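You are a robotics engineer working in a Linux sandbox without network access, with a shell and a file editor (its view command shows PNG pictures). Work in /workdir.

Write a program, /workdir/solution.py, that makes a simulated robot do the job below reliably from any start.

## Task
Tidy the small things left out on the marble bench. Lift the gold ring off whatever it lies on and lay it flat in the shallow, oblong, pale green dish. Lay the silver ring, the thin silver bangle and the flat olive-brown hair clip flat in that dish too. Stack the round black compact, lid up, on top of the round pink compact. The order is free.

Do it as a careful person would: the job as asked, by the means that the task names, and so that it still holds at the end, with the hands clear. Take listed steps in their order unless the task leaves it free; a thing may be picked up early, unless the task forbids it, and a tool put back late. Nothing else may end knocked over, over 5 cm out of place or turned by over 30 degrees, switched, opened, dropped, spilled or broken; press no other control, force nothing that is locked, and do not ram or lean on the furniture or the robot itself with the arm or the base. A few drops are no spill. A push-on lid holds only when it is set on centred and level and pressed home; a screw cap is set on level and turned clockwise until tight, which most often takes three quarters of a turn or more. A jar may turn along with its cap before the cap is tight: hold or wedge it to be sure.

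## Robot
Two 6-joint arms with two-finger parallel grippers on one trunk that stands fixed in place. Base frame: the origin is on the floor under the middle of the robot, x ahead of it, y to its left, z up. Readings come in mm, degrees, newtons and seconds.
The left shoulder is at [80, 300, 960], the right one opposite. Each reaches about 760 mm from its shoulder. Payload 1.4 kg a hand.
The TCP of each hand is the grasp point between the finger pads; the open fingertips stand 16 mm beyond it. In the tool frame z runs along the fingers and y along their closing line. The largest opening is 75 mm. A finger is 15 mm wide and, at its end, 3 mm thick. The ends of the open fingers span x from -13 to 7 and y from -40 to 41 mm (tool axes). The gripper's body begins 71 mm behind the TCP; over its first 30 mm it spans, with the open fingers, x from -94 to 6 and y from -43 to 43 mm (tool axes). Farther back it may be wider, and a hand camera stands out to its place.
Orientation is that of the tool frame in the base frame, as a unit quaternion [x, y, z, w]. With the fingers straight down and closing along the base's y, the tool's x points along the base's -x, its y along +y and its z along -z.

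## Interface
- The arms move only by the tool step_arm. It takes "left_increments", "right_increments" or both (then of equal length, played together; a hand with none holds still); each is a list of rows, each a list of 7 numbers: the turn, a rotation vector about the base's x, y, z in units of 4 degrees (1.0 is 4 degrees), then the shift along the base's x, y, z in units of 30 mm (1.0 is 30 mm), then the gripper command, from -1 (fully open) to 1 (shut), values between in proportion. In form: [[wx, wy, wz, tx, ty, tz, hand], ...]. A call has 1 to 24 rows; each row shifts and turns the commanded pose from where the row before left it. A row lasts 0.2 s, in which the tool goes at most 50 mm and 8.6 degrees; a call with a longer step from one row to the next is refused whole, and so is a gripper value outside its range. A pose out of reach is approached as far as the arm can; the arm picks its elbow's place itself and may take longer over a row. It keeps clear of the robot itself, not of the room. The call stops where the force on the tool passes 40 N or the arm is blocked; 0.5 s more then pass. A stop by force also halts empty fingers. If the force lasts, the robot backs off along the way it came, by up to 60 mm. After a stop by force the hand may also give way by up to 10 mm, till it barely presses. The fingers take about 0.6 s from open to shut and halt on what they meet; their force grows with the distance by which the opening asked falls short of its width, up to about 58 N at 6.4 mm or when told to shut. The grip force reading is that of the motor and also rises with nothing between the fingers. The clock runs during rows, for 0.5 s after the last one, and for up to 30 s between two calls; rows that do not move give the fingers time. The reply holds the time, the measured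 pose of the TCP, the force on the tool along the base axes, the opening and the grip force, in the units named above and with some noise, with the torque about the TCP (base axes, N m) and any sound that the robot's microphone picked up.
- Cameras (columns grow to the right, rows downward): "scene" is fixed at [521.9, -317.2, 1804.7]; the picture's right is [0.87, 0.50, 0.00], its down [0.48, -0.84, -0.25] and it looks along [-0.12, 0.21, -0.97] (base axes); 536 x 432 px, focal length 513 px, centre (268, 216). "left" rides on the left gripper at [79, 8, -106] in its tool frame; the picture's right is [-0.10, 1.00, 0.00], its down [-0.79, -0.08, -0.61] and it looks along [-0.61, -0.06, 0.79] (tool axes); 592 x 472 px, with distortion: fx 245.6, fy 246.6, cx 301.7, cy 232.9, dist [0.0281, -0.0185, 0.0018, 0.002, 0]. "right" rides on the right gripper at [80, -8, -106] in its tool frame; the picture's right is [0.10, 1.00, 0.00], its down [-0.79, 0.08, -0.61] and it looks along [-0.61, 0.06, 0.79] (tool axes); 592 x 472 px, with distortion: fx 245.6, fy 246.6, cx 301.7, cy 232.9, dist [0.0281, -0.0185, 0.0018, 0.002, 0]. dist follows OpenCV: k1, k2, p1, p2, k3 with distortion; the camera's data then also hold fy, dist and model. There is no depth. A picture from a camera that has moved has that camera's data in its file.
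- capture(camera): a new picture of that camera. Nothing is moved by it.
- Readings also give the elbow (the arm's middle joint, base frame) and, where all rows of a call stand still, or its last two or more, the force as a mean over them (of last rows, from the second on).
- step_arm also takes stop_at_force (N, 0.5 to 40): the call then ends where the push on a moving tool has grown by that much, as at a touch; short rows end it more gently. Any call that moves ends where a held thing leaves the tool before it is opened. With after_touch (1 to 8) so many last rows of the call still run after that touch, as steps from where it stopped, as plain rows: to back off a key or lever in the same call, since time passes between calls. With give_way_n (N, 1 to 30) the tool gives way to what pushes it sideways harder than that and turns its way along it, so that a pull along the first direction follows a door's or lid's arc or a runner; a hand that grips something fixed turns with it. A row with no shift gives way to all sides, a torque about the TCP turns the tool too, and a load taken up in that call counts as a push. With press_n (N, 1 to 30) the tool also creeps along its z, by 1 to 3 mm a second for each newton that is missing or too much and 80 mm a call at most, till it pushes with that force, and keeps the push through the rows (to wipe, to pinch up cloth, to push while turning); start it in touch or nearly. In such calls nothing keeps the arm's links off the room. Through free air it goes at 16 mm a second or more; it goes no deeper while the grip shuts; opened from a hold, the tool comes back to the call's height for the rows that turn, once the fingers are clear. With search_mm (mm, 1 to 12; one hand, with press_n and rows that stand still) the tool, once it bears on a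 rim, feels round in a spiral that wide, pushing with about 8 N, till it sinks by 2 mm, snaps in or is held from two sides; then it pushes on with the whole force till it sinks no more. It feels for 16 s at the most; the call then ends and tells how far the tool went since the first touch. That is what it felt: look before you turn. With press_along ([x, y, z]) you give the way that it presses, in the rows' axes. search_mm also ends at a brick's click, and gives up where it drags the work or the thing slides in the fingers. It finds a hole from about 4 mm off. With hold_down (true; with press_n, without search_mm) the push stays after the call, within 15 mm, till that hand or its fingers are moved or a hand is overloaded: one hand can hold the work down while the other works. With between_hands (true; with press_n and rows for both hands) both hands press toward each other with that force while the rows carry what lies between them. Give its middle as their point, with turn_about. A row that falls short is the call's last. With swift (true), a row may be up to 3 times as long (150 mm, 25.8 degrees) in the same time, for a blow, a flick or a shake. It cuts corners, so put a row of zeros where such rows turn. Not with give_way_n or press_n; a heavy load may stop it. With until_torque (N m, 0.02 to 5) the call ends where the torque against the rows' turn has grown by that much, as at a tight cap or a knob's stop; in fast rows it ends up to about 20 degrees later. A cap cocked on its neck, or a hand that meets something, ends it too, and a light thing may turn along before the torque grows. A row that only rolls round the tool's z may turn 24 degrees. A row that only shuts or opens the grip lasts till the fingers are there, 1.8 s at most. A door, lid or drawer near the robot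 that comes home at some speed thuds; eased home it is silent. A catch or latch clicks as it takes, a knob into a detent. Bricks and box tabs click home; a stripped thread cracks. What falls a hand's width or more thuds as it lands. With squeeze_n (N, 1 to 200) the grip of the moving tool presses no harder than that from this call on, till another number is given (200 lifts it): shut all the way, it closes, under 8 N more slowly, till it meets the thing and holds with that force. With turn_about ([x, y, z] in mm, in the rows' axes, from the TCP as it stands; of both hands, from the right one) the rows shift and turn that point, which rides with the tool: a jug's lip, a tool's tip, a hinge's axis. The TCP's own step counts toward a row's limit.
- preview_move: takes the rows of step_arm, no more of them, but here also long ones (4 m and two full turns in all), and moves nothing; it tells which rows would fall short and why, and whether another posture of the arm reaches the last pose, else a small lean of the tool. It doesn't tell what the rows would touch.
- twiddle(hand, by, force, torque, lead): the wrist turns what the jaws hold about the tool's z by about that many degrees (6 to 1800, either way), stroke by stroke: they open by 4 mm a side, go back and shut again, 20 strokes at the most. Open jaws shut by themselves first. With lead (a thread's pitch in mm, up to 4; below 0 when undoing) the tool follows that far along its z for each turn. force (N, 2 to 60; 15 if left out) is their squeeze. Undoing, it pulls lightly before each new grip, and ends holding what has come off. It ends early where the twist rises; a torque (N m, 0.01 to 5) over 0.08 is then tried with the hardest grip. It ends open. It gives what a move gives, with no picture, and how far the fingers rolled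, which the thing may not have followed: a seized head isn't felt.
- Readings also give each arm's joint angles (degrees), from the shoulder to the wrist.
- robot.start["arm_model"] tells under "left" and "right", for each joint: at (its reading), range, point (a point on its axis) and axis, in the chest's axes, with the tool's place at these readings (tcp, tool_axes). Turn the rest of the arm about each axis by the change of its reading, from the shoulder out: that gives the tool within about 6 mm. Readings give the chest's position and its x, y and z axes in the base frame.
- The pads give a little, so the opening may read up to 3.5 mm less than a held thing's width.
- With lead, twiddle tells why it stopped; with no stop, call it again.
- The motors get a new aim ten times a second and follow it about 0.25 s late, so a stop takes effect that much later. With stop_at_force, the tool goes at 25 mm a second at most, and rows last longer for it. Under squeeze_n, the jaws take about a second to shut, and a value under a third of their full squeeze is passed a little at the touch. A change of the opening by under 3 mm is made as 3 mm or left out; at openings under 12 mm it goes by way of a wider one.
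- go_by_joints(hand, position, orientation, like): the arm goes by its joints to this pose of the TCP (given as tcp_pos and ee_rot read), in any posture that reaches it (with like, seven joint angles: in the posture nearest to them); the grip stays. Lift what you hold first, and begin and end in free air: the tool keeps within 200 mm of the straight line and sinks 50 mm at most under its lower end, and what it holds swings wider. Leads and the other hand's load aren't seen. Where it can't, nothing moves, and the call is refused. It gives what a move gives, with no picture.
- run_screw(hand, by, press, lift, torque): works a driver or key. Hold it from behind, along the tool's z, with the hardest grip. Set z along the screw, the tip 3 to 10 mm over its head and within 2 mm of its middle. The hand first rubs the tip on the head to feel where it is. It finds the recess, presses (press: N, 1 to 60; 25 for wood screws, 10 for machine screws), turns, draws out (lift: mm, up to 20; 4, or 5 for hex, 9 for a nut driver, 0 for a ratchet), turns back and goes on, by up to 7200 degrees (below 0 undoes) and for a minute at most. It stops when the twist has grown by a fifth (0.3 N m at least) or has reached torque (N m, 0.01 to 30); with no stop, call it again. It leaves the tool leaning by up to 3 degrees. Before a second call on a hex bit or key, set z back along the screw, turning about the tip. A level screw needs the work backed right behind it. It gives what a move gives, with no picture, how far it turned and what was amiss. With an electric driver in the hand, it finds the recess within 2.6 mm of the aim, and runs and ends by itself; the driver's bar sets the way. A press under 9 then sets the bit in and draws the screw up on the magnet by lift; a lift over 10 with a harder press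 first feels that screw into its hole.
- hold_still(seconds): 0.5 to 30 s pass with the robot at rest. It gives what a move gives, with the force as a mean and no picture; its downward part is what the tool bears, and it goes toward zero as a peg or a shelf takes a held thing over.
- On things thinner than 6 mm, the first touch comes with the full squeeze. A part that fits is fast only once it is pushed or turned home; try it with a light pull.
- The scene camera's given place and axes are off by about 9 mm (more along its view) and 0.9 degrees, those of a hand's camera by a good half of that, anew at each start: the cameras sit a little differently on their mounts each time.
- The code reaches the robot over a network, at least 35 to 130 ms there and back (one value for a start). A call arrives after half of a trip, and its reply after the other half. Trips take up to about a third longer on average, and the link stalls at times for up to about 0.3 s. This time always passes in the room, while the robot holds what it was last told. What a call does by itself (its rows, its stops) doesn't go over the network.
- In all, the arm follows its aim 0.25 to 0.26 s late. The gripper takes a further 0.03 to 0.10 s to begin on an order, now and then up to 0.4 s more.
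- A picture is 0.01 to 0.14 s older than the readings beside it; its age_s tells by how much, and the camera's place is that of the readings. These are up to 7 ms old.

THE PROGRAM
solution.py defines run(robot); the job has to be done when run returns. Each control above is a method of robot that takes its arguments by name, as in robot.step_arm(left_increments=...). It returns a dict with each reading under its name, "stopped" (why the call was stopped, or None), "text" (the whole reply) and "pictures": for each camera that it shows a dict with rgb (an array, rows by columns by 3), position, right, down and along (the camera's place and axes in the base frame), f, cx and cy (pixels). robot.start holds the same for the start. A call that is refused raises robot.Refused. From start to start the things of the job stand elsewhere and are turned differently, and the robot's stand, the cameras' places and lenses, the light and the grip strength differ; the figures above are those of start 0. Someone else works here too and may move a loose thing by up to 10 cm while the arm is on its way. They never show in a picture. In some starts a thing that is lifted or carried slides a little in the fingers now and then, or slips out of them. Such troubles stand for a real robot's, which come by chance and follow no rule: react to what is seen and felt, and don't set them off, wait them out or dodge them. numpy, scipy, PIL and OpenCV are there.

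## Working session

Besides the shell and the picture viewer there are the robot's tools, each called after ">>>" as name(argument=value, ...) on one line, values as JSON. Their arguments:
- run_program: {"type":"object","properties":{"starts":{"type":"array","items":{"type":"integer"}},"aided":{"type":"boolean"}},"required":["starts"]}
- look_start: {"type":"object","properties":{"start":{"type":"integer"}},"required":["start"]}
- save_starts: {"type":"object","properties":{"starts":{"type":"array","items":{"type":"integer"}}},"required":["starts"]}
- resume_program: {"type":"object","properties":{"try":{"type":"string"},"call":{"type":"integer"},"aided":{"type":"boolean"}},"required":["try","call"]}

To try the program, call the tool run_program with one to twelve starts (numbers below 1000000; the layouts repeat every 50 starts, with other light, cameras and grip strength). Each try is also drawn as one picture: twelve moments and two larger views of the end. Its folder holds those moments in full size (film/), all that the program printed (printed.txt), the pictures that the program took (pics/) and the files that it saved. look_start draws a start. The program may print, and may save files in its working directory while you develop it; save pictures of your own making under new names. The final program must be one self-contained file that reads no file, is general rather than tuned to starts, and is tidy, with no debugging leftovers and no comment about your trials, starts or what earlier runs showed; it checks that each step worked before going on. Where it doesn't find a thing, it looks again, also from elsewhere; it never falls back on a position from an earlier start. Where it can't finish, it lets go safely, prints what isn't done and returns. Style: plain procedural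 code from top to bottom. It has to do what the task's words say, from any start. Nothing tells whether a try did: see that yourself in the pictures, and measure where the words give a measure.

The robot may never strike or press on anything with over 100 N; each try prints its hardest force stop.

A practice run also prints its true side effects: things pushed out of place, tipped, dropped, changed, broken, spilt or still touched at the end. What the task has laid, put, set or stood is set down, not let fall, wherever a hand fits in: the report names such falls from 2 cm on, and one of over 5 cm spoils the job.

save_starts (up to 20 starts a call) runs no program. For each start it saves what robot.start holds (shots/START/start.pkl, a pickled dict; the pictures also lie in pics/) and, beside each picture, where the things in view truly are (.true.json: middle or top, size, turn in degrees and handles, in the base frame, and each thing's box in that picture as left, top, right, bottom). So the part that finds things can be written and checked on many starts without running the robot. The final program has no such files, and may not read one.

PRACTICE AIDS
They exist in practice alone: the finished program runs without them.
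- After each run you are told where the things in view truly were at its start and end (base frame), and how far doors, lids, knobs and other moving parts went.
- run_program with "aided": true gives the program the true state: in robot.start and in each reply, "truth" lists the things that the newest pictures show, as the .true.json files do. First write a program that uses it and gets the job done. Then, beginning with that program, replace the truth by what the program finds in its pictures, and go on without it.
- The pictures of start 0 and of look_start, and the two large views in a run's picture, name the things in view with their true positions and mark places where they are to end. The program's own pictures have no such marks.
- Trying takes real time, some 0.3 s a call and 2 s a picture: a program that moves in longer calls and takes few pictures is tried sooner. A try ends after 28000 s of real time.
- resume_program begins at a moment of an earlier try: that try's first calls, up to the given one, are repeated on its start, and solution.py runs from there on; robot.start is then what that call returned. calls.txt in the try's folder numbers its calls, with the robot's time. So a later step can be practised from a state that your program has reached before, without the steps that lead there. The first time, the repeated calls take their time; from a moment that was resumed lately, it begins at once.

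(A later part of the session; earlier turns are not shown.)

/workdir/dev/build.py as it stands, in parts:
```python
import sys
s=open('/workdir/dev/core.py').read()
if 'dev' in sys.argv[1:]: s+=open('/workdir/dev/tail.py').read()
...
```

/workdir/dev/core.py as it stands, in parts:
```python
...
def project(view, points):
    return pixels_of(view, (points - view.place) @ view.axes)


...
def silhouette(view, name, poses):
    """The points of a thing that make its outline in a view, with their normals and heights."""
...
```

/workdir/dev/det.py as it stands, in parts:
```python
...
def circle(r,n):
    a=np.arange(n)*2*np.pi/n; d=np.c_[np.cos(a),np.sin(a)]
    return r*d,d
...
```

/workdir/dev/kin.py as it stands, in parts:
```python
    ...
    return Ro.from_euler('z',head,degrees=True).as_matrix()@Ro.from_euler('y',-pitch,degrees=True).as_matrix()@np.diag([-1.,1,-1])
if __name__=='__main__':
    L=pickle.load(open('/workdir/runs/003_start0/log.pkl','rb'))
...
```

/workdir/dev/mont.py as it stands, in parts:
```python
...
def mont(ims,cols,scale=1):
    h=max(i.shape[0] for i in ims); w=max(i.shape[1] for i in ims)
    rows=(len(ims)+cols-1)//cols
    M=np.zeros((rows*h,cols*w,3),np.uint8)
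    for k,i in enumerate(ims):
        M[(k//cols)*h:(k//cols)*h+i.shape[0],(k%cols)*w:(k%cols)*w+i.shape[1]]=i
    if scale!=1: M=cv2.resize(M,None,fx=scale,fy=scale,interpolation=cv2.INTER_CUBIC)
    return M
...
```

View /workdir/runs/007_start0/film.png

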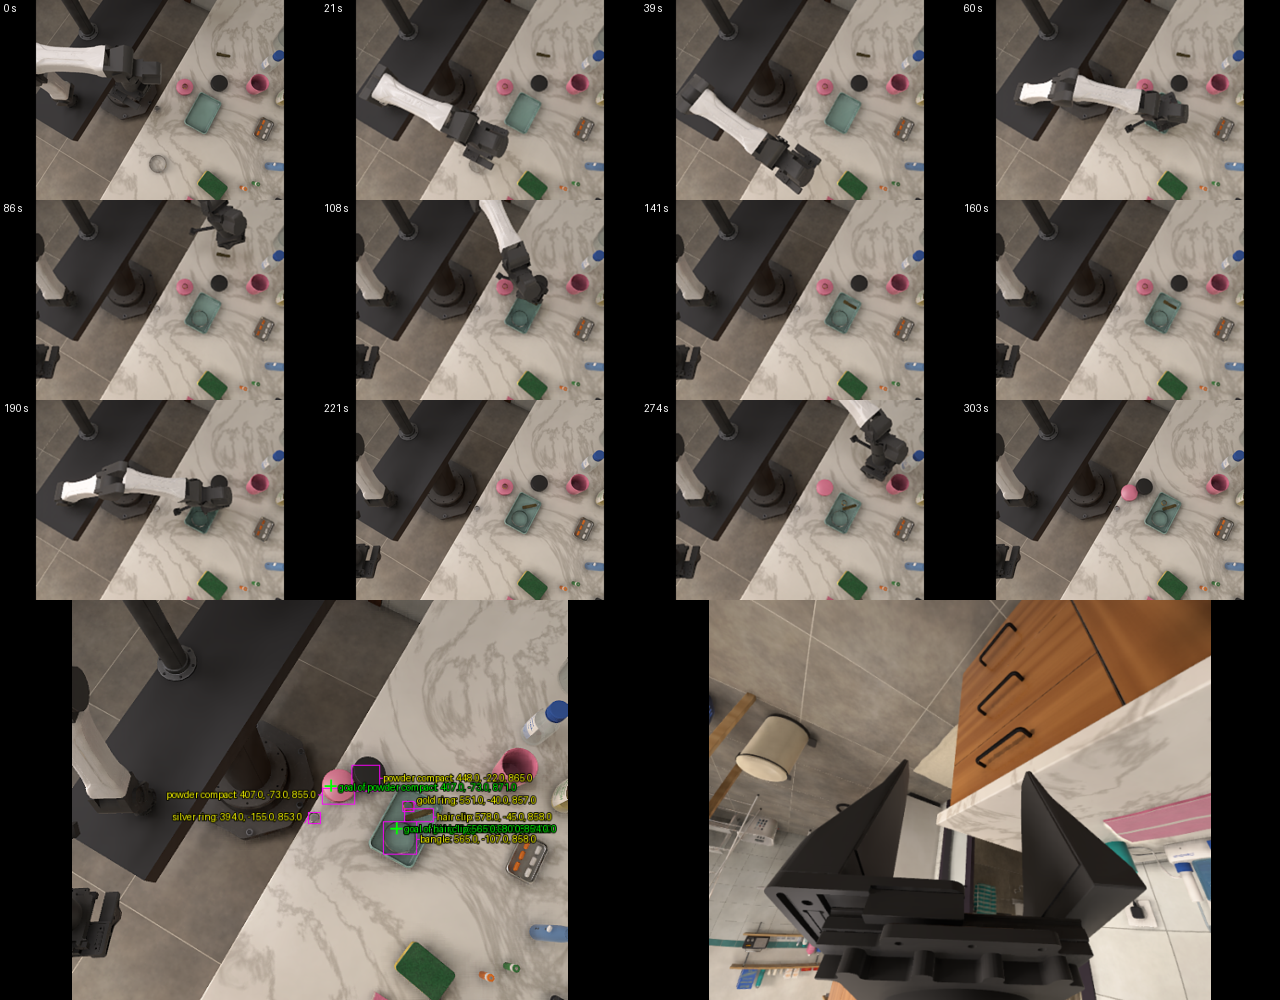

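```bash
cd /workdir; cat runs/007_start0/trace.txt | cut -c1-170
```

```text
  5.7 c3   find dish v0 [580.1 -68.9 850.0 91d] (0.98,1.00) ALL
  5.7 c3   find pink v0 [463.3 -9.8 850.0 0d] (0.97,1.00) ALL
  5.7 c3   find black v0 [580.1 77.1 850.0 0d] (0.97,1.00) ALL
  5.7 c3   find clip v0 [539.4 203.8 850.0 201d] (1.00,1.00) ALL
  5.7 c3   find bangle v0 [521.4 -331.9 850.0 0d] (0.85,1.00) ALL
  5.7 c3   find gold v0 [463.4 -9.6 868.0 0d] (0.94,1.00) ALL
  5.7 c3   find silver v0 [499.4 -322.1 850.0 0d] (0.64,1.00) ALL
  5.7 c3 SURVEY done: [] missing [] cpu 2.06
 10.5 c5 look 1 l fit 0.91 n 1 tips [490.3 286.2 991.7] roll 0.5 scale 0.001 cpu 1.99
 14.4 c7 look 2 l fit 0.92 n 2 tips [458.7 106.7 976.9] roll 0.0 scale 0.001 cpu 0.14
 14.4 c7 tips left [6.7 3.5 16.0]
 20.8 c10 look 3 r fit 0.93 n 1 tips [510.9 -265.4 983.1] roll -1.2 scale -0.004 cpu 1.84
 24.3 c12 look 4 r fit 0.93 n 2 tips [462.4 -103.5 981.8] roll -0.8 scale 0.003 cpu 0.13
 24.3 c12 tips right [16.0 -0.6 7.5]
 24.3 c12 PLAN bangle right cost 2.41 lean 28 w 66 pick -4 place [580.4 -95.9 854.0 51d] h 51  cpu 0.14
 26.7 c14 look 5 r fit 0.90 n 3 tips [506.8 -332.7 923.4] roll -0.4 scale -0.004 cpu 0.12
 26.7 c14   find bangle v5 [519.2 -333.4 850.0 0d] (0.57,1.00) d [-2.2 -1.6]
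 28.3 c16 look 6 r fit 0.89 n 4 tips [517.6 -334.1 873.1] roll -0.4 scale -0.006 cpu 0.09
 28.3 c16   find bangle v6 None  near [519.2 -333.4 850.0 0d]
 28.3 c16 PICK bangle gone 74.90 z 23.10
 32.7 c19   find dish v7 [580.1 -68.7 850.0 91d] (0.98,1.00) d [0.0 0.2]
 32.7 c19   find pink v7 [463.3 -9.8 850.0 0d] (0.97,1.00) d [0.0 0.0]
 32.7 c19   find black v7 [580.1 77.1 850.0 0d] (0.97,1.00) d [0.0 0.0]
 32.7 c19   find clip v7 [539.3 203.8 850.0 201d] (1.00,1.00) d [-0.1 0.0]
 32.7 c19   find bangle v7 [521.4 -331.9 850.0 0d] (0.85,1.00) d [2.2 1.6]
 32.7 c19   find gold v7 [463.3 -9.6 868.0 0d] (0.94,1.00) d [-0.1 0.0]
 32.7 c19   find silver v7 [499.1 -322.2 850.0 0d] (0.62,1.00) d [-0.3 -0.1]
 32.7 c19 SURVEY done: [] missing [] cpu 0.23
 32.7 c19 PLAN bangle right cost 2.41 lean 28 w 66 pick -4 place [580.4 -95.7 854.0 51d] h 51  cpu 0.13
 35.9 c21 look 8 r fit 0.89 n 5 tips [501.6 -335.4 918.4] roll -0.3 scale -0.003 cpu 0.11
 35.9 c21   find bangle v8 [519.6 -332.8 850.0 0d] (0.58,1.00) d [-1.9 -0.9]
 37.5 c23 look 9 r fit 0.87 n 6 tips [519.0 -336.3 873.1] roll -0.4 scale -0.005 cpu 0.06
 37.5 c23   find bangle v9 None  near [519.6 -332.8 850.0 0d]
 37.5 c23 PICK bangle gone 74.90 z 23.05
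 42.1 c26   find dish v10 [579.8 -68.7 850.0 91d] (0.98,1.00) d [-0.3 0.0]
 42.1 c26   find pink v10 [463.3 -9.8 850.0 0d] (0.97,1.00) d [0.0 0.0]
 42.1 c26   find black v10 [580.2 77.1 850.0 0d] (0.97,1.00) d [0.1 0.0]
 42.1 c26   find clip v10 [539.2 203.7 850.0 201d] (1.00,1.00) d [-0.1 -0.1]
 42.1 c26   find bangle v10 [521.4 -331.9 850.0 0d] (0.84,1.00) d [1.9 0.9]
 42.1 c26   find gold v10 [463.3 -9.6 868.0 0d] (0.94,1.00) d [0.0 0.0]
 42.1 c26   find silver v10 [499.2 -322.2 850.0 0d] (0.62,1.00) d [0.1 0.0]
 42.1 c26 SURVEY done: [] missing [] cpu 0.22
 42.1 c26 PLAN bangle right cost 2.41 lean 28 w 66 pick -4 place [580.3 -95.7 854.0 51d] h 51  cpu 0.13
 45.3 c28 look 11 r fit 0.89 n 7 tips [503.2 -331.6 918.2] roll -0.2 scale -0.004 cpu 0.11
 45.3 c28   find bangle v11 [519.6 -332.4 850.0 0d] (0.58,1.00) d [-1.9 -0.6]
 46.9 c30 look 12 r fit 0.85 n 8 tips [520.3 -333.8 872.7] roll -0.2 scale -0.004 cpu 0.08
 46.9 c30   find bangle v12 [518.8 -333.4 850.0 0d] (0.36,1.00) d [-0.8 -1.0]
 48.0 c31     steer z 17.0 miss fwd 0.6 side -0.1 up 2.4 F [1.5, -1.0, 1.4]
 48.8 c32     steer z 10.0 miss fwd -0.1 side -0.2 up -2.7 F [-0.4, -0.3, 0.9]
 49.8 c33     steer z 3.0 miss fwd -1.4 side 0.3 up -1.1 F [-0.5, 0.6, 2.6]
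 52.2 c36   touch 1.81 miss fwd -0.9 side 0.6 [-1.6, 1.0, 2.2]
 53.8 c37   opening 0.00 -> 65.00 11.90
 55.6 c38 PICK bangle held 65.00 z 33.48
 59.5 c40 look 13 r fit 0.91 n 9 tips [577.2 -98.4 892.2] roll -0.6 scale -0.001 cpu 0.12
 59.5 c40   find dish v13 [580.3 -66.7 850.0 90d] (0.84,1.00) d [0.6 2.0]
 60.9 c41     steer z 30.2 miss fwd -0.4 side -0.0 up -4.5 F [-6.8, -2.4, 0.1]
 61.7 c42     steer z 30.2 miss fwd 0.2 side 1.8 up 1.6 F [-10.9, -2.7, -1.8]
 62.5 c43     steer z 30.2 miss fwd 0.0 side 1.2 up 1.9 F [7.7, 2.1, 2.2]
 63.3 c44     steer z 23.2 miss fwd 0.4 side -1.0 up 1.8 F [1.7, 0.7, 1.0]
 64.1 c45     steer z 16.2 miss fwd -0.6 side -0.0 up -3.8 F [1.1, -0.3, 1.3]
 65.1 c46     steer z 9.2 miss fwd -0.7 side -0.1 up -1.5 F [0.6, 1.0, 1.3]
 68.3 c50   touch 0.23 miss fwd -1.7 side 0.2 [0.0, 0.2, 1.6]
 69.1 c51   opening 73.00 -> 72.50 0.10
 71.9 c52 PUT bangle True
 71.9 c53 look 14 r fit 0.91 n 9 tips [578.5 -98.4 926.1] roll 0.1 scale -0.001 cpu 0.19
 71.9 c53   find bangle v14 [570.1 -107.9 854.0 0d] (0.37,1.00) d [-11.4 -13.4]
 71.9 c53 PLAN bangle right cost 7.17 lean 28 w 66 pick 6 place [580.4 -93.7 854.0 52d] h 52  cpu 0.15
 74.5 c55 look 15 r fit 0.92 n 10 tips [548.7 -121.6 905.0] roll -0.6 scale -0.009 cpu 0.08
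 74.5 c55   find bangle v15 [575.2 -97.8 854.0 0d] (0.64,1.00) d [5.1 10.1]
 74.5 c55 PICK bangle moved 72.50 z 55.00
 74.5 c55 PLAN clip left cost 5.97 lean 40 w 12.40 pick 381 place [580.2 -18.7 854.0 -1d] h -1  cpu 0.17
 82.7 c59 look 16 l fit 0.88 n 3 tips [516.2 205.8 912.2] roll -0.2 scale 0.007 cpu 0.10
 82.7 c59   find clip v16 [539.6 204.7 850.0 201d] (0.94,1.00) d [0.3 1.0]
 84.4 c61 look 17 l fit 0.82 n 4 tips [535.9 200.2 871.2] roll -0.5 scale 0.007 cpu 0.07
 84.4 c61   find clip v17 None  near [539.6 204.7 850.0 201d]
 84.4 c61 PICK clip gone 25.20 z 21.20
 89.4 c64   find dish v18 [579.8 -68.8 850.0 91d] (0.98,1.00) d [-0.6 -2.1]
 89.4 c64   find pink v18 [463.3 -9.8 850.0 0d] (0.97,1.00) d [0.0 0.0]
 89.4 c64   find black v18 [580.1 77.1 850.0 0d] (0.97,1.00) d [-0.1 0.0]
 89.4 c64   find clip v18 [539.4 203.8 850.0 201d] (1.00,1.00) d [-0.1 -0.9]
 89.4 c64   find bangle v18 [579.9 -96.8 854.0 0d] (0.44,1.00) d [4.7 1.0]
 89.4 c64   find gold v18 [463.3 -9.6 868.0 0d] (0.94,1.00) d [0.0 0.0]
 89.4 c64   find silver v18 None  near [499.2 -322.2 850.0 0d]
 89.4 c64   find silver v18 [716.6 448.8 850.0 0d] (0.67,1.00) ALL
 89.4 c64 SURVEY done: ['bangle'] missing [] cpu 0.38
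 89.4 c64 PLAN clip left cost 6.07 lean 40 w 12.40 pick 381 place [581.9 -20.7 854.0 -2d] h -2  cpu 0.16
 93.3 c66 look 19 l fit 0.89 n 5 tips [517.7 210.8 918.1] roll -0.4 scale 0.007 cpu 0.10
 93.3 c66   find clip v19 [539.7 204.6 850.0 201d] (0.94,1.00) d [0.2 0.8]
 95.1 c68 look 20 l fit 0.82 n 6 tips [539.6 205.4 873.7] roll -0.5 scale 0.008 cpu 0.06
 95.1 c68   find clip v20 [534.2 202.0 850.0 201d] (0.73,0.86) d [-5.4 -2.6]
 96.3 c69     steer z 17.0 miss fwd 1.5 side -0.0 up 3.0 F [4.0, -1.5, 0.9]
 97.2 c70     steer z 10.0 miss fwd 0.2 side -0.0 up -2.9 F [3.4, -1.7, 1.7]
 98.2 c71     steer z 3.0 miss fwd -0.3 side 1.3 up -0.3 F [-0.1, -0.1, 3.1]
100.6 c74   touch 1.51 miss fwd -0.5 side 1.8 [-2.3, 1.4, 1.8]
102.4 c75   opening 0.00 -> 12.00 19.60
104.7 c76 PICK clip held 12.00 z 33.70
107.9 c78 look 21 l fit 0.87 n 7 tips [576.8 -17.3 890.9] roll -0.1 scale 0.004 cpu 0.09
107.9 c78   find dish v21 [581.9 -68.3 850.0 91d] (0.81,1.00) d [2.1 0.4]
109.1 c79     steer z 29.9 miss fwd 2.0 side -2.7 up 1.8 F [-12.8, 10.7, -2.0]
110.1 c80     steer z 29.9 miss fwd -2.0 side 1.3 up -1.0 F [-9.6, 8.4, -1.4]
110.9 c81     steer z 29.9 miss fwd 0.5 side -0.5 up 9.9 F [5.8, -3.2, -0.5]
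111.9 c82     steer z 29.9 miss fwd 1.5 side -1.3 up 1.6 F [-3.7, 4.6, -2.5]
112.7 c83     steer z 22.9 miss fwd -0.1 side -0.1 up -8.5 F [-2.0, 1.5, -0.4]
113.7 c84     steer z 15.9 miss fwd 0.8 side -0.1 up 5.9 F [0.0, 0.0, -0.4]
114.5 c85     steer z 8.9 miss fwd 0.2 side -0.2 up -1.9 F [-10.1, 6.7, -3.1]
118.5 c90   touch 0.16 miss fwd -2.7 side 2.4 [1.4, -1.8, -0.4]
119.5 c91   opening 21.20 -> 21.10 0.10
122.1 c92 PUT clip True
122.1 c93 look 22 l fit 0.89 n 8 tips [566.1 -11.1 917.9] roll 0.7 scale 0.003 cpu 0.09
122.1 c93   find clip v22 [589.6 -23.1 854.0 180d] (0.96,1.00) d [5.1 0.1]
122.1 c93 PLAN silver left cost 10.13 lean 49 w 23.00 pick 13 place [566.7 -50.5 854.0 -80d] h -80  cpu 0.06
125.8 c95 look 23 l fit 0.66 n 9 tips [687.9 445.6 920.1] roll -0.2 scale 0.009 cpu 0.08
125.8 c95   find silver v23 None  near [716.6 448.8 850.0 0d]
125.8 c95 PICK silver gone 36.20 z 70.09
130.8 c98   find dish v24 [580.2 -68.7 850.0 91d] (0.98,1.00) d [-1.7 -0.3]
130.8 c98   find pink v24 [463.2 -9.4 850.0 0d] (0.97,1.00) d [-0.1 0.3]
130.8 c98   find black v24 [580.1 77.2 850.0 0d] (0.97,1.00) d [0.0 0.1]
130.8 c98   find clip v24 [589.1 -23.9 854.0 180d] (0.99,1.00) d [-0.6 -0.8]
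130.8 c98   find bangle v24 [579.8 -96.6 854.0 0d] (0.45,1.00) d [-0.1 0.2]
130.8 c98   find gold v24 [463.4 -9.6 868.0 0d] (0.94,1.00) d [0.1 0.0]
130.8 c98   find silver v24 None  near [716.6 448.8 850.0 0d]
130.8 c98   find silver v24 [541.8 -4.8 854.0 0d] (0.64,1.00) ALL
130.8 c98 SURVEY done: ['bangle', 'clip'] missing [] cpu 0.34
130.8 c98 PLAN silver right cost 8.30 lean 43 w 23.00 pick 47 place [592.0 -47.5 854.0 70d] h 70  cpu 0.18
135.6 c100 look 25 r fit 0.90 n 11 tips [530.8 -19.6 923.7] roll -0.5 scale -0.005 cpu 0.13
135.6 c100   find silver v25 None  near [541.8 -4.8 854.0 0d]
135.6 c100 PICK silver gone 36.50 z 73.75
141.1 c103   find dish v26 [580.0 -68.2 850.0 92d] (0.98,1.00) d [-0.2 0.4]
141.1 c103   find pink v26 [463.2 -9.6 850.0 0d] (0.97,1.00) d [0.0 -0.1]
141.1 c103   find black v26 [580.2 77.3 850.0 0d] (0.97,1.00) d [0.1 0.1]
141.1 c103   find clip v26 [588.8 -23.9 854.0 180d] (0.99,1.00) d [-0.2 0.0]
141.1 c103   find bangle v26 [579.8 -96.6 854.0 0d] (0.44,1.00) d [0.0 0.0]
141.1 c103   find gold v26 [463.3 -9.6 868.0 0d] (0.94,1.00) d [-0.1 0.0]
141.1 c103   find silver v26 [541.9 -5.0 854.0 0d] (0.68,1.00) d [0.1 -0.2]
141.1 c103 SURVEY done: ['bangle', 'clip'] missing [] cpu 0.19
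141.1 c103 PLAN silver right cost 7.69 lean 28 w 23.00 pick 16 place [555.4 -44.9 854.0 27d] h 27  cpu 0.19
145.5 c105 look 27 r fit 0.89 n 12 tips [531.3 -14.6 926.0] roll 0.0 scale -0.001 cpu 0.18
145.5 c105   find silver v27 None  near [541.9 -5.0 854.0 0d]
145.5 c105 PICK silver gone 35.50 z 75.96
150.8 c108   find dish v28 [579.6 -68.9 850.0 91d] (0.98,1.00) d [-0.4 -0.7]
150.8 c108   find pink v28 [463.2 -9.4 850.0 0d] (0.97,1.00) d [0.0 0.1]
150.8 c108   find black v28 [580.1 77.1 850.0 0d] (0.97,1.00) d [-0.1 -0.2]
150.8 c108   find clip v28 [589.1 -23.9 854.0 180d] (0.99,1.00) d [0.2 0.0]
150.8 c108   find bangle v28 [579.8 -96.6 854.0 0d] (0.47,1.00) d [0.0 0.0]
150.8 c108   find gold v28 [463.4 -9.6 868.0 0d] (0.93,1.00) d [0.1 0.0]
150.8 c108   find silver v28 [541.4 -5.4 854.0 0d] (0.60,1.00) d [-0.4 -0.4]
150.8 c108 SURVEY done: ['bangle', 'clip'] missing [] cpu 0.18
150.8 c108 PLAN silver right cost 7.41 lean 28 w 23.00 pick 16 place [555.1 -45.3 854.0 27d] h 27  cpu 0.19
155.2 c110 look 29 r fit 0.89 n 13 tips [527.1 -14.8 925.0] roll -0.0 scale -0.001 cpu 0.16
155.2 c110   find silver v29 None  near [541.4 -5.4 854.0 0d]
155.2 c110 PICK silver gone 35.50 z 74.97
160.5 c113   find dish v30 [579.8 -68.8 850.0 91d] (0.98,1.00) d [0.2 0.1]
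160.5 c113   find pink v30 [463.2 -9.6 850.0 0d] (0.97,1.00) d [0.0 -0.1]
160.5 c113   find black v30 [580.1 77.2 850.0 0d] (0.97,1.00) d [0.0 0.1]
160.5 c113   find clip v30 [589.0 -23.9 854.0 180d] (0.99,1.00) d [-0.1 0.0]
160.5 c113   find bangle v30 [579.9 -96.8 854.0 0d] (0.44,1.00) d [0.1 -0.2]
160.5 c113   find gold v30 [463.4 -9.6 868.0 0d] (0.94,1.00) d [0.0 0.0]
160.5 c113   find silver v30 [541.9 -5.0 854.0 0d] (0.62,1.00) d [0.4 0.4]
160.5 c113 SURVEY done: ['bangle', 'clip'] missing [] cpu 0.20
160.5 c113 PLAN silver right cost 7.45 lean 28 w 23.00 pick 16 place [555.4 -45.2 854.0 27d] h 27  cpu 0.19
165.1 c115 look 31 r fit 0.89 n 14 tips [526.9 -16.9 928.4] roll 0.1 scale -0.001 cpu 0.13
165.1 c115   find silver v31 [558.1 -27.1 854.0 0d] (0.48,1.00) d [16.2 -22.1]
165.1 c115 PICK silver moved 37.00 z 78.39
165.1 c115 PLAN clip right cost 13.62 lean 33 w 12.40 pick 360 place [588.1 -32.6 854.0 42d] h 42  cpu 0.16
166.9 c117 look 32 r fit 0.89 n 15 tips [573.5 -31.5 927.8] roll 0.4 scale 0.002 cpu 0.12
166.9 c117   find clip v32 [588.8 -24.0 854.0 179d] (0.97,1.00) d [-0.1 -0.1]
168.6 c119 look 33 r fit 0.87 n 16 tips [585.9 -25.3 877.7] roll 0.2 scale -0.001 cpu 0.09
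168.6 c119   find clip v33 [589.2 -23.3 854.0 179d] (0.92,1.00) d [0.3 0.7]
169.7 c120     steer z 21.0 miss fwd 1.1 side 1.1 up 1.3 F [-5.7, -3.4, -0.4]
170.4 c121     steer z 14.0 miss fwd -2.0 side -0.4 up -2.3 F [-1.9, -1.9, 0.5]
171.4 c122     steer z 7.0 miss fwd -1.7 side -0.6 up -0.2 F [5.8, 4.4, 2.9]
174.6 c126   touch 2.58 miss fwd -1.4 side -0.7 [-3.2, -1.5, 0.2]
176.2 c127   opening 0.00 -> 12.00 19.60
178.0 c128 PICK clip held 12.00 z 42.27
180.2 c130 look 34 r fit 0.91 n 17 tips [582.0 -32.0 883.8] roll 0.1 scale -0.001 cpu 0.09
180.2 c130   find dish v34 [579.2 -68.8 850.0 91d] (0.77,1.00) d [-0.6 0.0]
181.2 c131     steer z 31.1 miss fwd -2.1 side 0.9 up -11.2 F [-9.0, -3.3, -3.0]
182.2 c132     steer z 31.1 miss fwd 0.0 side 0.3 up 4.1 F [3.2, 1.8, 0.8]
183.0 c133     steer z 31.1 miss fwd 0.3 side 0.0 up 4.2 F [2.2, 0.7, 0.4]
183.8 c134     steer z 31.1 miss fwd 1.4 side -0.3 up 1.5 F [-5.1, -2.1, -1.2]
184.6 c135     steer z 24.1 miss fwd 0.0 side 0.3 up -6.3 F [-5.4, -2.2, -1.2]
185.6 c136     steer z 17.1 miss fwd -1.8 side 0.2 up -4.0 F [3.8, 2.9, 2.1]
186.6 c137     steer z 10.1 miss fwd -0.2 side 0.0 up 3.5 F [2.6, 1.6, 0.7]
189.0 c140   touch -1.12 miss fwd -3.4 side 1.2 [3.8, 1.9, -0.4]
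189.9 c141   opening 21.00 -> 21.10 0.40
192.6 c142 PUT clip True
192.6 c143 look 35 r fit 0.90 n 18 tips [589.0 -31.0 934.1] roll -0.4 scale 0.006 cpu 0.13
192.6 c143   find clip v35 [589.5 -31.0 854.0 221d] (0.95,1.00) d [-2.0 0.2]
192.6 c143 PLAN gold right cost 7.80 lean 22 w 22 pick 36 place [576.6 -98.8 854.0 21d] h 21  cpu 0.23
194.5 c145 look 36 r fit 0.06 n 18 tips [448.2 -16.4 936.1] roll 0.7 scale -0.001 cpu 2.47
194.5 c145   find gold v36 None  near [463.4 -9.6 868.0 0d]
194.5 c145 PICK gold gone 35.00 z 86.14
201.6 c148   find dish v37 [580.7 -68.6 850.0 91d] (0.97,1.00) d [1.4 0.2]
201.6 c148   find pink v37 [463.2 -9.4 850.0 0d] (0.96,1.00) d [0.0 0.1]
201.6 c148   find black v37 [580.2 77.3 850.0 0d] (0.97,1.00) d [0.1 0.1]
201.6 c148   find clip v37 [590.5 -30.4 854.0 221d] (1.00,1.00) d [1.0 0.6]
201.6 c148   find bangle v37 [579.8 -96.6 854.0 0d] (0.42,1.00) d [-0.1 0.2]
201.6 c148   find gold v37 [463.3 -9.6 868.0 0d] (0.94,1.00) d [-0.1 0.0]
201.6 c148   find silver v37 None  near [558.1 -27.1 854.0 0d]
201.6 c148   find silver v37 [541.6 -5.0 854.0 0d] (0.68,1.00) ALL
201.6 c148 SURVEY done: ['bangle', 'clip'] missing [] cpu 0.41
201.6 c148 PLAN silver right cost 2.93 lean 33 w 23.00 pick 32 place [556.3 -26.8 854.0 -16d] h -16  cpu 0.17
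206.2 c150 look 38 r fit 0.89 n 19 tips [530.4 -18.9 924.5] roll -0.1 scale -0.002 cpu 0.15
206.2 c150   find silver v38 None  near [541.6 -5.0 854.0 0d]
206.2 c150 PICK silver gone 36.00 z 74.54
211.5 c153   find dish v39 [579.7 -68.6 850.0 91d] (0.98,1.00) d [-1.0 0.0]
211.5 c153   find pink v39 [463.3 -9.8 850.0 0d] (0.97,1.00) d [0.1 -0.3]
211.5 c153   find black v39 [580.2 77.1 850.0 0d] (0.97,1.00) d [0.0 -0.2]
211.5 c153   find clip v39 [590.4 -30.4 854.0 221d] (0.99,1.00) d [-0.1 0.0]
211.5 c153   find bangle v39 [579.8 -96.6 854.0 0d] (0.42,1.00) d [0.0 0.0]
211.5 c153   find gold v39 [463.3 -9.6 868.0 0d] (0.94,1.00) d [0.0 0.0]
211.5 c153   find silver v39 [541.8 -4.8 854.0 0d] (0.65,1.00) d [0.2 0.2]
211.5 c153 SURVEY done: ['bangle', 'clip'] missing [] cpu 0.22
211.5 c153 PLAN silver right cost 3.18 lean 33 w 23.00 pick 32 place [554.8 -27.1 854.0 -16d] h -16  cpu 0.17
216.0 c155 look 40 r fit 0.89 n 20 tips [527.4 -18.6 923.0] roll 0.1 scale -0.002 cpu 0.11
216.0 c155   find silver v40 None  near [541.8 -4.8 854.0 0d]
216.0 c155 PICK silver gone 36.20 z 73.01
221.4 c158   find dish v41 [580.4 -68.6 850.0 90d] (0.98,1.00) d [0.8 0.0]
221.4 c158   find pink v41 [463.2 -9.4 850.0 0d] (0.97,1.00) d [-0.1 0.3]
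221.4 c158   find black v41 [580.1 77.2 850.0 0d] (0.97,1.00) d [-0.1 0.1]
221.4 c158   find clip v41 [590.5 -30.2 854.0 222d] (0.99,1.00) d [0.1 0.2]
221.4 c158   find bangle v41 [580.0 -96.5 854.0 0d] (0.43,1.00) d [0.2 0.1]
221.4 c158   find gold v41 [463.4 -9.7 868.0 0d] (0.95,1.00) d [0.1 -0.1]
221.4 c158   find silver v41 [541.9 -5.0 854.0 0d] (0.63,1.00) d [0.1 -0.2]
221.4 c158 SURVEY done: ['bangle', 'clip'] missing [] cpu 0.23
221.4 c158 PLAN gold left cost 2.79 lean 33 w 22 pick -37 place [562.2 -26.7 854.0 -33d] h -33  cpu 0.20
225.9 c160 look 42 l fit 0.90 n 10 tips [446.7 3.2 933.7] roll 0.2 scale 0.004 cpu 0.14
225.9 c160   find gold v42 [463.7 -9.7 868.0 0d] (1.00,1.00) d [0.2 0.0]
227.7 c162 look 43 l fit 0.90 n 11 tips [461.0 -8.8 891.7] roll 0.2 scale 0.004 cpu 0.08
227.7 c162   find gold v43 [463.7 -9.7 868.0 0d] (1.00,1.00) d [0.0 0.0]
228.7 c163     steer z 35.0 miss fwd 1.4 side 1.0 up 0.8 F [0.7, 0.1, 2.3]
229.5 c164     steer z 28.0 miss fwd -0.4 side 0.0 up 0.9 F [-0.2, -1.0, 1.3]
230.3 c165     steer z 21.0 miss fwd -0.2 side 0.3 up -0.7 F [0.3, -0.6, 1.1]
232.7 c168   touch 1.96 miss fwd -3.7 side -0.1 [-5.1, 4.1, -0.4]
234.5 c169   opening 0.00 -> 21.10 14.50
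236.1 c170 PICK gold held 21.10 z 39.55
237.9 c172 look 44 l fit 0.89 n 12 tips [555.9 -30.3 894.8] roll 0.3 scale 0.003 cpu 0.09
237.9 c172   find dish v44 [582.3 -68.4 850.0 91d] (0.63,1.00) d [1.9 0.1]
239.3 c173     steer z 30.2 miss fwd 2.1 side 0.1 up 3.2 F [-4.5, 2.4, 0.4]
240.2 c174     steer z 30.2 miss fwd 0.3 side -0.9 up 0.6 F [2.4, -2.1, 1.2]
240.9 c175     steer z 23.2 miss fwd -1.2 side -0.9 up -1.0 F [8.0, -6.0, 1.5]
241.9 c176     steer z 16.2 miss fwd 1.9 side -0.9 up 9.0 F [6.7, -4.1, 1.4]
242.7 c177     steer z 9.2 miss fwd 1.2 side -0.1 up -2.7 F [-2.6, 3.0, -1.8]
246.7 c182   touch 0.12 miss fwd -1.2 side -0.7 [-13.3, 8.9, -2.6]
248.1 c183   opening 30.10 -> 30.00 0.10
250.7 c184 PUT gold True
250.7 c185 look 45 l fit 0.89 n 13 tips [546.2 -16.4 917.7] roll 0.2 scale 0.003 cpu 0.12
250.7 c185   find gold v45 [564.2 -29.1 854.0 0d] (0.96,1.00) d [0.6 -2.4]
250.7 c185 PLAN black left cost 0.72 lean 28 w 70 pick -23 place [463.2 -9.4 868.0 -37d] h -37  cpu 0.03
252.2 c187 look 46 l fit 0.90 n 14 tips [559.8 80.9 912.2] roll 0.2 scale 0.003 cpu 0.11
252.2 c187   find black v46 [580.4 77.7 850.0 0d] (0.84,1.00) d [0.3 0.4]
253.8 c189 look 47 l fit 0.79 n 15 tips [561.0 82.2 869.9] roll 0.3 scale 0.001 cpu 0.07
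253.8 c189   find black v47 None  near [580.4 77.7 850.0 0d]
253.8 c189 PICK black gone 74.90 z 19.94
259.3 c192   find dish v48 [580.3 -68.7 850.0 90d] (0.98,1.00) d [-2.0 -0.2]
259.3 c192   find pink v48 [464.3 -11.4 850.0 0d] (0.96,1.00) d [1.1 -2.0]
259.3 c192   find black v48 None  near [580.4 77.7 850.0 0d]
259.3 c192   find clip v48 [591.9 -33.9 854.0 228d] (0.99,1.00) d [1.4 -3.7]
259.3 c192   find bangle v48 [579.7 -95.2 854.0 0d] (0.39,1.00) d [-0.3 1.3]
259.3 c192   find gold v48 [564.5 -28.5 854.0 0d] (0.81,0.68) d [0.3 0.7]
259.3 c192   find silver v48 [542.2 -4.6 854.0 0d] (0.62,1.00) d [0.3 0.4]
259.3 c192   find black v48 [607.2 143.7 850.0 0d] (0.97,1.00) ALL
259.3 c192 SURVEY done: ['bangle', 'clip', 'gold'] missing [] cpu 0.20
259.3 c192 PLAN black left cost 0.72 lean 28 w 70 pick -16 place [464.3 -11.4 868.0 -38d] h -38  cpu 0.03
263.4 c194 look 49 l fit 0.91 n 16 tips [586.9 151.0 920.3] roll 0.1 scale 0.010 cpu 0.12
263.4 c194   find black v49 [607.1 143.7 850.0 0d] (0.88,0.88) d [-0.1 0.0]
264.8 c196 look 50 l fit 0.89 n 17 tips [589.1 149.8 878.9] roll 0.1 scale 0.009 cpu 0.08
264.8 c196   find black v50 [607.7 143.2 850.0 0d] (0.82,1.00) d [0.6 -0.4]
265.8 c197     steer z 23.0 miss fwd 0.5 side -1.1 up -1.3 F [-5.8, 3.4, 0.7]
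266.6 c198     steer z 23.0 miss fwd 0.1 side -0.2 up 0.1 F [0.5, 0.7, 1.8]
267.4 c199     steer z 15.0 miss fwd 0.5 side 0.9 up -0.1 F [0.6, 0.4, 1.8]
268.4 c200     steer z 9.0 miss fwd 5.1 side -0.1 up 6.4 F [-6.8, 1.8, -0.1]
269.3 c201     steer z 5.0 miss fwd -2.9 side -1.4 up -0.4 F [-15.0, 5.0, -1.7]
270.1 c202     steer z 2.5 miss fwd -0.6 side 0.7 up -0.5 F [-8.6, 2.3, -1.4]
272.0 c203   opening 0.00 -> 67.90 17.30
273.8 c204 PICK black held 67.90 z 34.39
276.8 c206 look 51 l fit 0.88 n 18 tips [458.7 -6.2 882.1] roll 0.3 scale 0.003 cpu 0.08
276.8 c206   find pink v51 None  near [464.3 -11.4 850.0 0d]
280.0 c208   find pink v52 [464.6 -11.3 850.0 0d] (0.96,1.00) ALL
286.5 c210     steer z 33.0 miss fwd -4.0 side -3.6 up 10.1 F [-3.6, 3.4, -3.2]
288.0 c211     steer z 33.0 miss fwd 0.5 side 0.6 up 2.9 F [-4.0, 3.8, -3.1]
289.1 c212     steer z 26.0 miss fwd -0.3 side 1.7 up -4.4 F [-4.3, 4.6, -1.8]
293.7 c217   touch 6.65 miss fwd 1.2 side 2.2 [-2.2, 2.6, -2.9]
294.7 c218   opening 77.00 -> 74.90 0.00
297.5 c220 PUT black True
297.5 c221 look 53 l fit 0.88 n 19 tips [446.6 -1.6 924.2] roll 0.6 scale 0.003 cpu 0.11
297.5 c221   find black v53 None  near [462.2 -12.4 868.0 -38d]
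302.5 c224   find black v54 [462.4 -15.7 868.0 0d] (0.91,1.00) d [0.2 -3.3]
302.5 c224   find dish v54 [580.4 -68.7 850.0 91d] (0.98,1.00) d [0.1 0.0]
302.5 c224   find clip v54 [591.8 -34.2 854.0 228d] (0.99,1.00) d [-0.1 -0.3]
302.5 c224   find bangle v54 [579.7 -95.0 854.0 0d] (0.38,1.00) d [0.0 0.1]
302.5 c224   find gold v54 [564.5 -28.5 854.0 0d] (0.78,0.68) d [0.0 0.0]
302.5 c224   find silver v54 [542.0 -4.6 854.0 0d] (0.64,1.00) d [-0.2 0.0]
302.5 c224 SURVEY done: ['bangle', 'clip', 'gold', 'black'] missing [] cpu 0.21
```

```bash
cd /workdir; cat > dev/vw.py <<'EOF'
# view dev pictures: python3 dev/vw.py RUN out.png v1 v2 ... [-r raw] [-s scale]
import sys,pickle; sys.path.insert(0,'/workdir/dev')
from core import *; from mont import mont
def load(run): return pickle.load(open(f'/workdir/runs/{run}/views.pkl','rb'))
def draw(d,raw=False,s=1,crop=None):
    v=SimpleNamespace(**d); im=cv2.resize(d['rgb'][:,:,::-1].copy(),None,fx=s,fy=s,interpolation=cv2.INTER_CUBIC)
    if not raw:
        cs,_=cv2.findContours(cv2.resize(d['free'],None,fx=s,fy=s),cv2.RETR_LIST,cv2.CHAIN_APPROX_NONE); cv2.drawContours(im,cs,-1,(255,128,0),1)
        def o(n,p,c):
            for q in project(v,silhouette(v,n,p[None])[0][0]):
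                if np.abs(q).max()<900: cv2.circle(im,tuple(((q+.5)*s).astype(int).tolist()),1,c,-1)
        for n,p in d['at'].items(): o(n,p,(0,255,255))
        for n,near,r in d['finds']:
            if r is not None: o(n,r,(0,0,255))
    if crop: im=im[int(crop[1]*s):int(crop[3]*s),int(crop[0]*s):int(crop[2]*s)].copy()
    return im
if __name__=='__main__':
    a=sys.argv[1:]; raw='-r' in a; a=[x for x in a if x!='-r']; s=1; crop=None; cols=3
    if '-s' in a: i=a.index('-s'); s=float(a[i+1]); del a[i:i+2]
    if '-n' in a: i=a.index('-n'); cols=int(a[i+1]); del a[i:i+2]
    if '-c' in a: i=a.index('-c'); crop=eval(a[i+1]); del a[i:i+2]
    D=load(a[0]); ims=[]
    for k in a[2:]:
        if ':' in k: r,k=k.split(':'); D=load(r)
        im=draw(D['views'][int(k)],raw,s,crop); cv2.putText(im,k,(4,16),0,.6,(0,255,0),2); ims.append(im)
    cv2.imwrite(a[1],mont(ims,min(cols,len(ims))))
EOF
python3 dev/vw.py 007_start0 v/a.png 5 6 14 16 17 20 36 47 51 -c "(0,0,592,400)"
```

```text
(no output)
```

View /workdir/v/a.png

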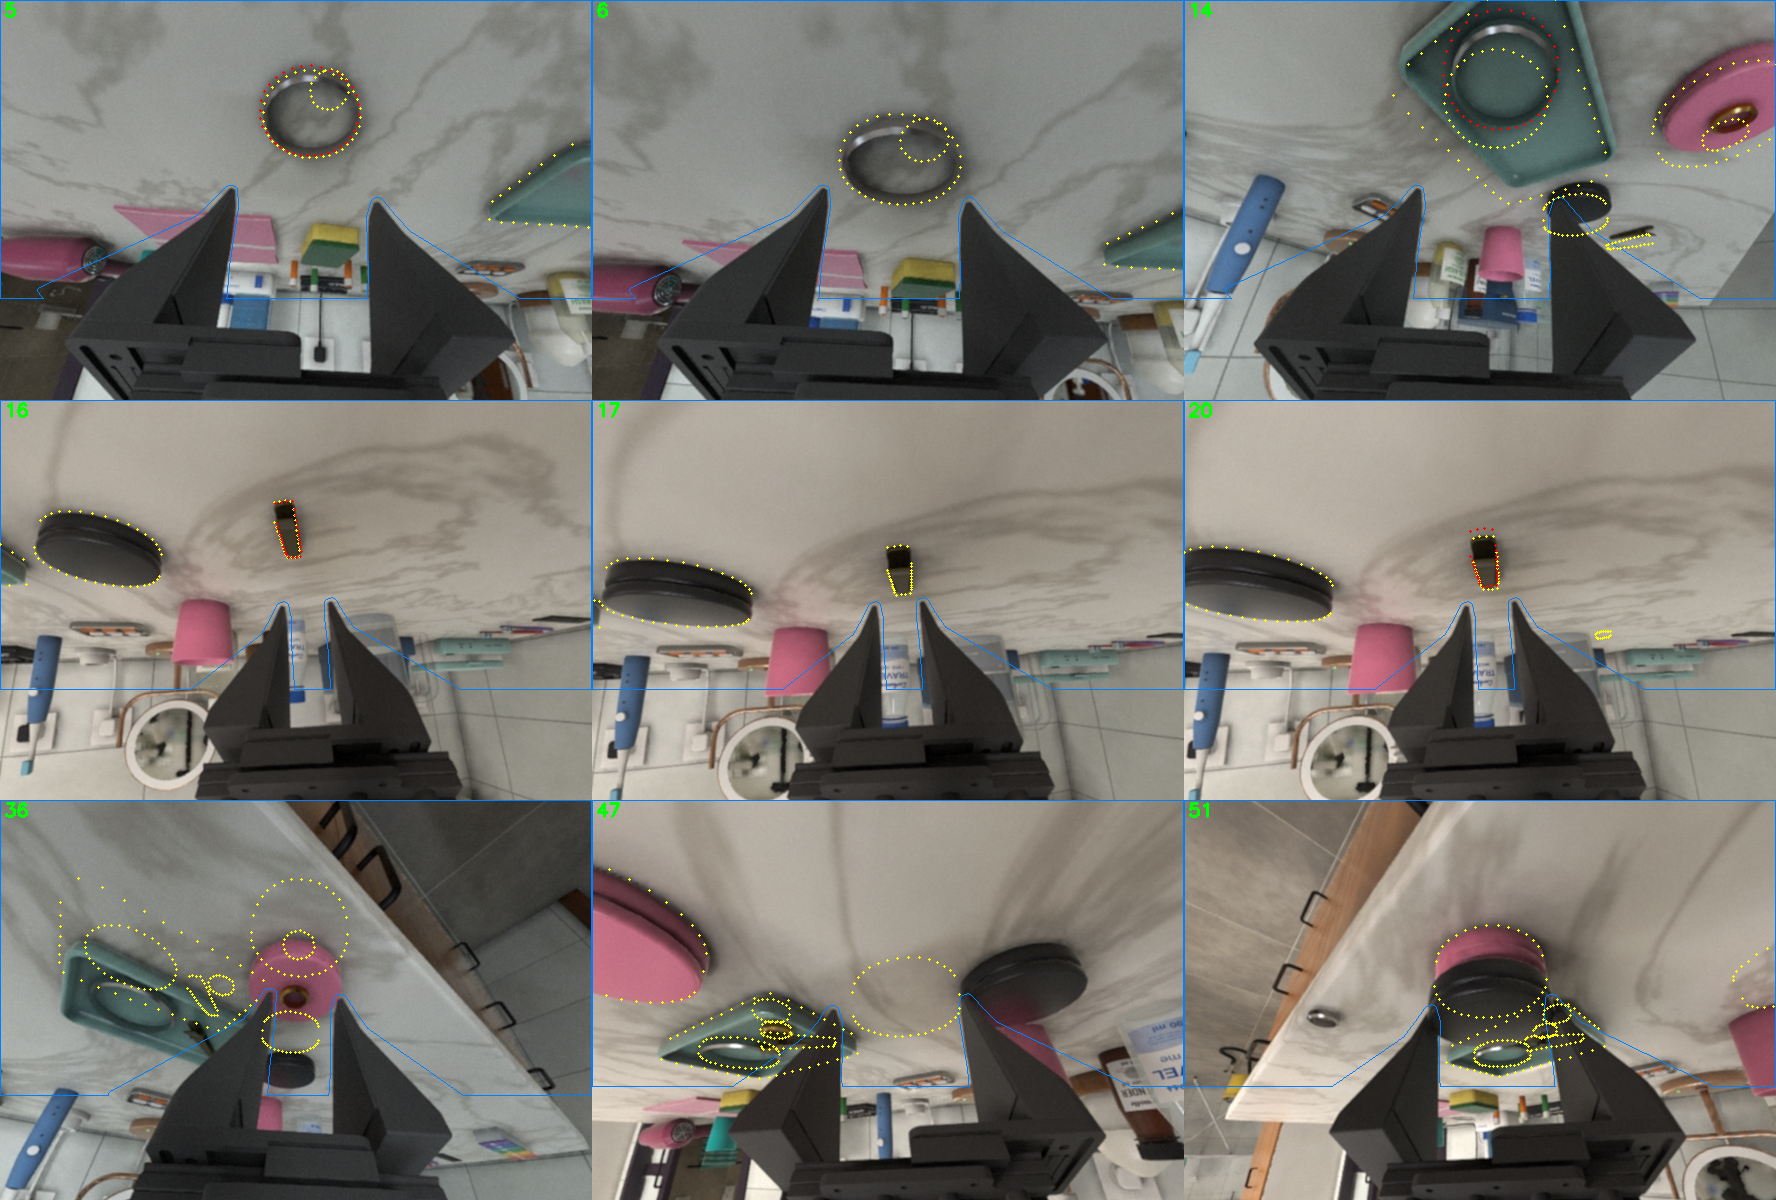

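```bash
cd /workdir; cat > dev/q.py <<'EOF'
import sys; sys.path.insert(0,'dev')
from vw import *
D=load('007_start0'); C=D['calls']
for i in (50,51,52,53,142,143,144,145):
    n,k,r,_=C[i]
    rows=k.get('right_increments') or k.get('left_increments')
    print(i+1,n,(len(rows),np.round(rows[0],2)) if rows else k,r.get('t'),r.get('right_tcp_pos'),r.get('right_ee_rot'), r['text'][:300] if n=='capture' else '')
EOF
python3 dev/q.py; ls runs/007_start0/pics | head; cat runs/007_start0/pics/053*.json;  cat runs/007_start0/pics/145*.json | head -c 1500; sed -n '50,55p;143,146p' runs/007_start0/calls.txt | cut -c1-200
```

```text
51 step_arm (1, array([ 0.  ,  0.  ,  0.  ,  0.  ,  0.  ,  0.  , -0.95])) 69.1 [567.4, -108.6, 868.9] [-0.413, 0.879, 0.117, 0.208] 
52 step_arm (11, array([ 0.  , -0.02, -0.  ,  0.01, -0.01,  0.25, -0.95])) 71.9 [565.8, -111.2, 938.8] [-0.412, 0.882, 0.119, 0.197] 
53 capture {'camera': 'right'} None None None taken
54 step_arm (8, array([-0.07,  0.04, -1.43, -0.1 , -0.08, -0.04, -1.  ])) 74.5 [540.7, -133.8, 919.2] [-0.046, 0.978, 0.012, 0.203] 
143 capture {'camera': 'right'} None None None taken
144 step_arm (4, array([-0.49,  0.62, -0.37, -1.14,  0.12,  0.06,  0.07])) 194.5 [437.6, -30.7, 947.8] [-0.296, 0.939, 0.069, 0.158] 
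145 capture {'camera': 'right'} None None None taken
146 step_arm (1, array([ 0.15,  0.08,  0.1 , -0.07,  0.08,  0.04,  0.07])) 197.8 [435.0, -31.1, 949.4] [-0.297, 0.94, 0.069, 0.153] 
000_left.json
000_left.png
000_right.json
000_right.png
000_scene.json
000_scene.png
004_scene.json
004_scene.png
006_left.json
006_left.png
50 68.3 s step_arm
51 69.1 s step_arm
52 71.9 s step_arm
53 72.0 s capture
54 74.5 s step_arm
55 74.6 s capture
143 192.6 s capture
144 194.5 s step_arm
145 194.6 s capture
146 197.8 s step_armcat: 'runs/007_start0/pics/053*.json': No such file or directory
cat: 'runs/007_start0/pics/145*.json': No such file or directory
```

```bash
cd /workdir; ls runs/007_start0/pics | grep json | tr '\n' ' '; python3 - <<'EOF'
import json,glob
for f in sorted(glob.glob('runs/007_start0/pics/*.json')):
    if 'true' in f: continue
    d=json.load(open(f)); print(f[-14:],d.get('age_s'),d['position'],end=' | ')
print(d.keys())
EOF
```

```text
000_left.json 000_right.json 000_scene.json 004_scene.json 006_left.json 009_left.json 013_right.json 015_right.json 018_right.json 020_right.json 024_scene.json 026_right.json 028_right.json 032_scene.json 034_right.json 036_right.json 049_right.json 064_right.json 066_right.json 071_left.json 073_left.json 077_scene.json 079_left.json 082_left.json 094_left.json 111_left.json 113_left.json 117_scene.json 119_right.json 123_scene.json 125_right.json 129_scene.json 131_right.json 135_scene.json 137_right.json 139_right.json 141_right.json 154_right.json 168_right.json 170_right.json 174_scene.json 176_right.json 179_scene.json 181_right.json 184_scene.json 186_left.json 188_left.json 199_left.json 213_left.json 215_left.json 217_left.json 220_scene.json 222_left.json 224_left.json 235_left.json 237_scene.json 251_left.json 254_scene.json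 /000_left.json 0.119 [225.2, 307.6, 1136.7] | 000_right.json 0.111 [206.3, -181.4, 1137.7] | 000_scene.json 0.113 [521.9, -317.2, 1804.7] | 004_scene.json 0.108 [521.9, -317.2, 1804.7] | /006_left.json 0.094 [370.7, 288.0, 1071.9] | /009_left.json 0.098 [355.2, 154.6, 1061.9] | 013_right.json 0.103 [374.9, -290.2, 1071.3] | 015_right.json 0.112 [344.6, -177.4, 1074.3] | 018_right.json 0.098 [374.4, -341.6, 994.1] | 020_right.json 0.122 [385.9, -343.4, 943.5] | 024_scene.json 0.113 [521.9, -317.2, 1804.7] | 026_right.json 0.097 [370.7, -343.4, 990.9] | 028_right.json 0.092 [387.3, -345.0, 943.9] | 032_scene.json 0.102 [521.9, -317.2, 1804.7] | 034_right.json 0.1 [373.9, -339.1, 990.9] | 036_right.json 0.105 [388.3, -342.5, 943.5] | 049_right.json 0.1 [496.0, -210.2, 963.9] | 064_right.json 0.124 [500.3, -210.0, 1000.4] | 066_right.json 0.112 [426.6, -153.6, 985.0] | /071_left.json 0.112 [381.1, 155.6, 958.2] | /073_left.json 0.103 [399.4, 152.4, 915.7] | 077_scene.json 0.122 [521.9, -317.2, 1804.7] | /079_left.json 0.114 [383.1, 159.7, 963.7] | /082_left.json 0.092 [403.2, 153.9, 917.9] | /094_left.json 0.123 [433.8, -17.8, 937.1] | /111_left.json 0.11 [424.7, -11.3, 967.8] | /113_left.json 0.122 [545.9, 404.9, 947.4] | 117_scene.json 0.114 [521.9, -317.2, 1804.7] | 119_right.json 0.119 [431.9, -134.6, 960.0] | 123_scene.json 0.123 [521.9, -317.2, 1804.7] | 125_right.json 0.114 [408.5, -69.6, 997.4] | 129_scene.json 0.125 [521.9, -317.2, 1804.7] | 131_right.json 0.092 [404.4, -69.7, 996.8] | 135_scene.json 0.093 [521.9, -317.2, 1804.7] | 137_right.json 0.113 [404.6, -72.0, 1000.1] | 139_right.json 0.097 [440.3, -58.0, 987.6] | 141_right.json 0.115 [453.3, -47.6, 939.5] | 154_right.json 0.104 [484.7, -136.8, 946.8] | 168_right.json 0.114 [489.0, -137.5, 992.1] | 170_right.json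 0.104 [351.8, -105.2, 1019.5] | 174_scene.json 0.113 [521.9, -317.2, 1804.7] | 176_right.json 0.112 [416.6, -105.1, 984.8] | 179_scene.json 0.124 [521.9, -317.2, 1804.7] | 181_right.json 0.101 [414.0, -104.8, 983.6] | 184_scene.json 0.095 [521.9, -317.2, 1804.7] | /186_left.json 0.119 [338.8, 74.5, 994.6] | /188_left.json 0.123 [352.2, 62.8, 951.9] | /199_left.json 0.103 [443.8, 35.5, 955.0] | /213_left.json 0.121 [434.9, 46.8, 982.2] | /215_left.json 0.11 [443.7, 124.1, 985.7] | /217_left.json 0.095 [444.0, 125.7, 942.0] | 220_scene.json 0.111 [521.9, -317.2, 1804.7] | /222_left.json 0.103 [462.7, 176.5, 991.4] | /224_left.json 0.112 [464.0, 175.7, 949.3] | /235_left.json 0.116 [357.8, 61.8, 957.8] | 237_scene.json 0.114 [521.9, -317.2, 1804.7] | /251_left.json 0.109 [347.8, 65.9, 1001.7] | 254_scene.json 0.111 [521.9, -317.2, 1804.7] | dict_keys(['position', 'right', 'down', 'along', 'f', 'cx', 'cy', 'age_s'])
```

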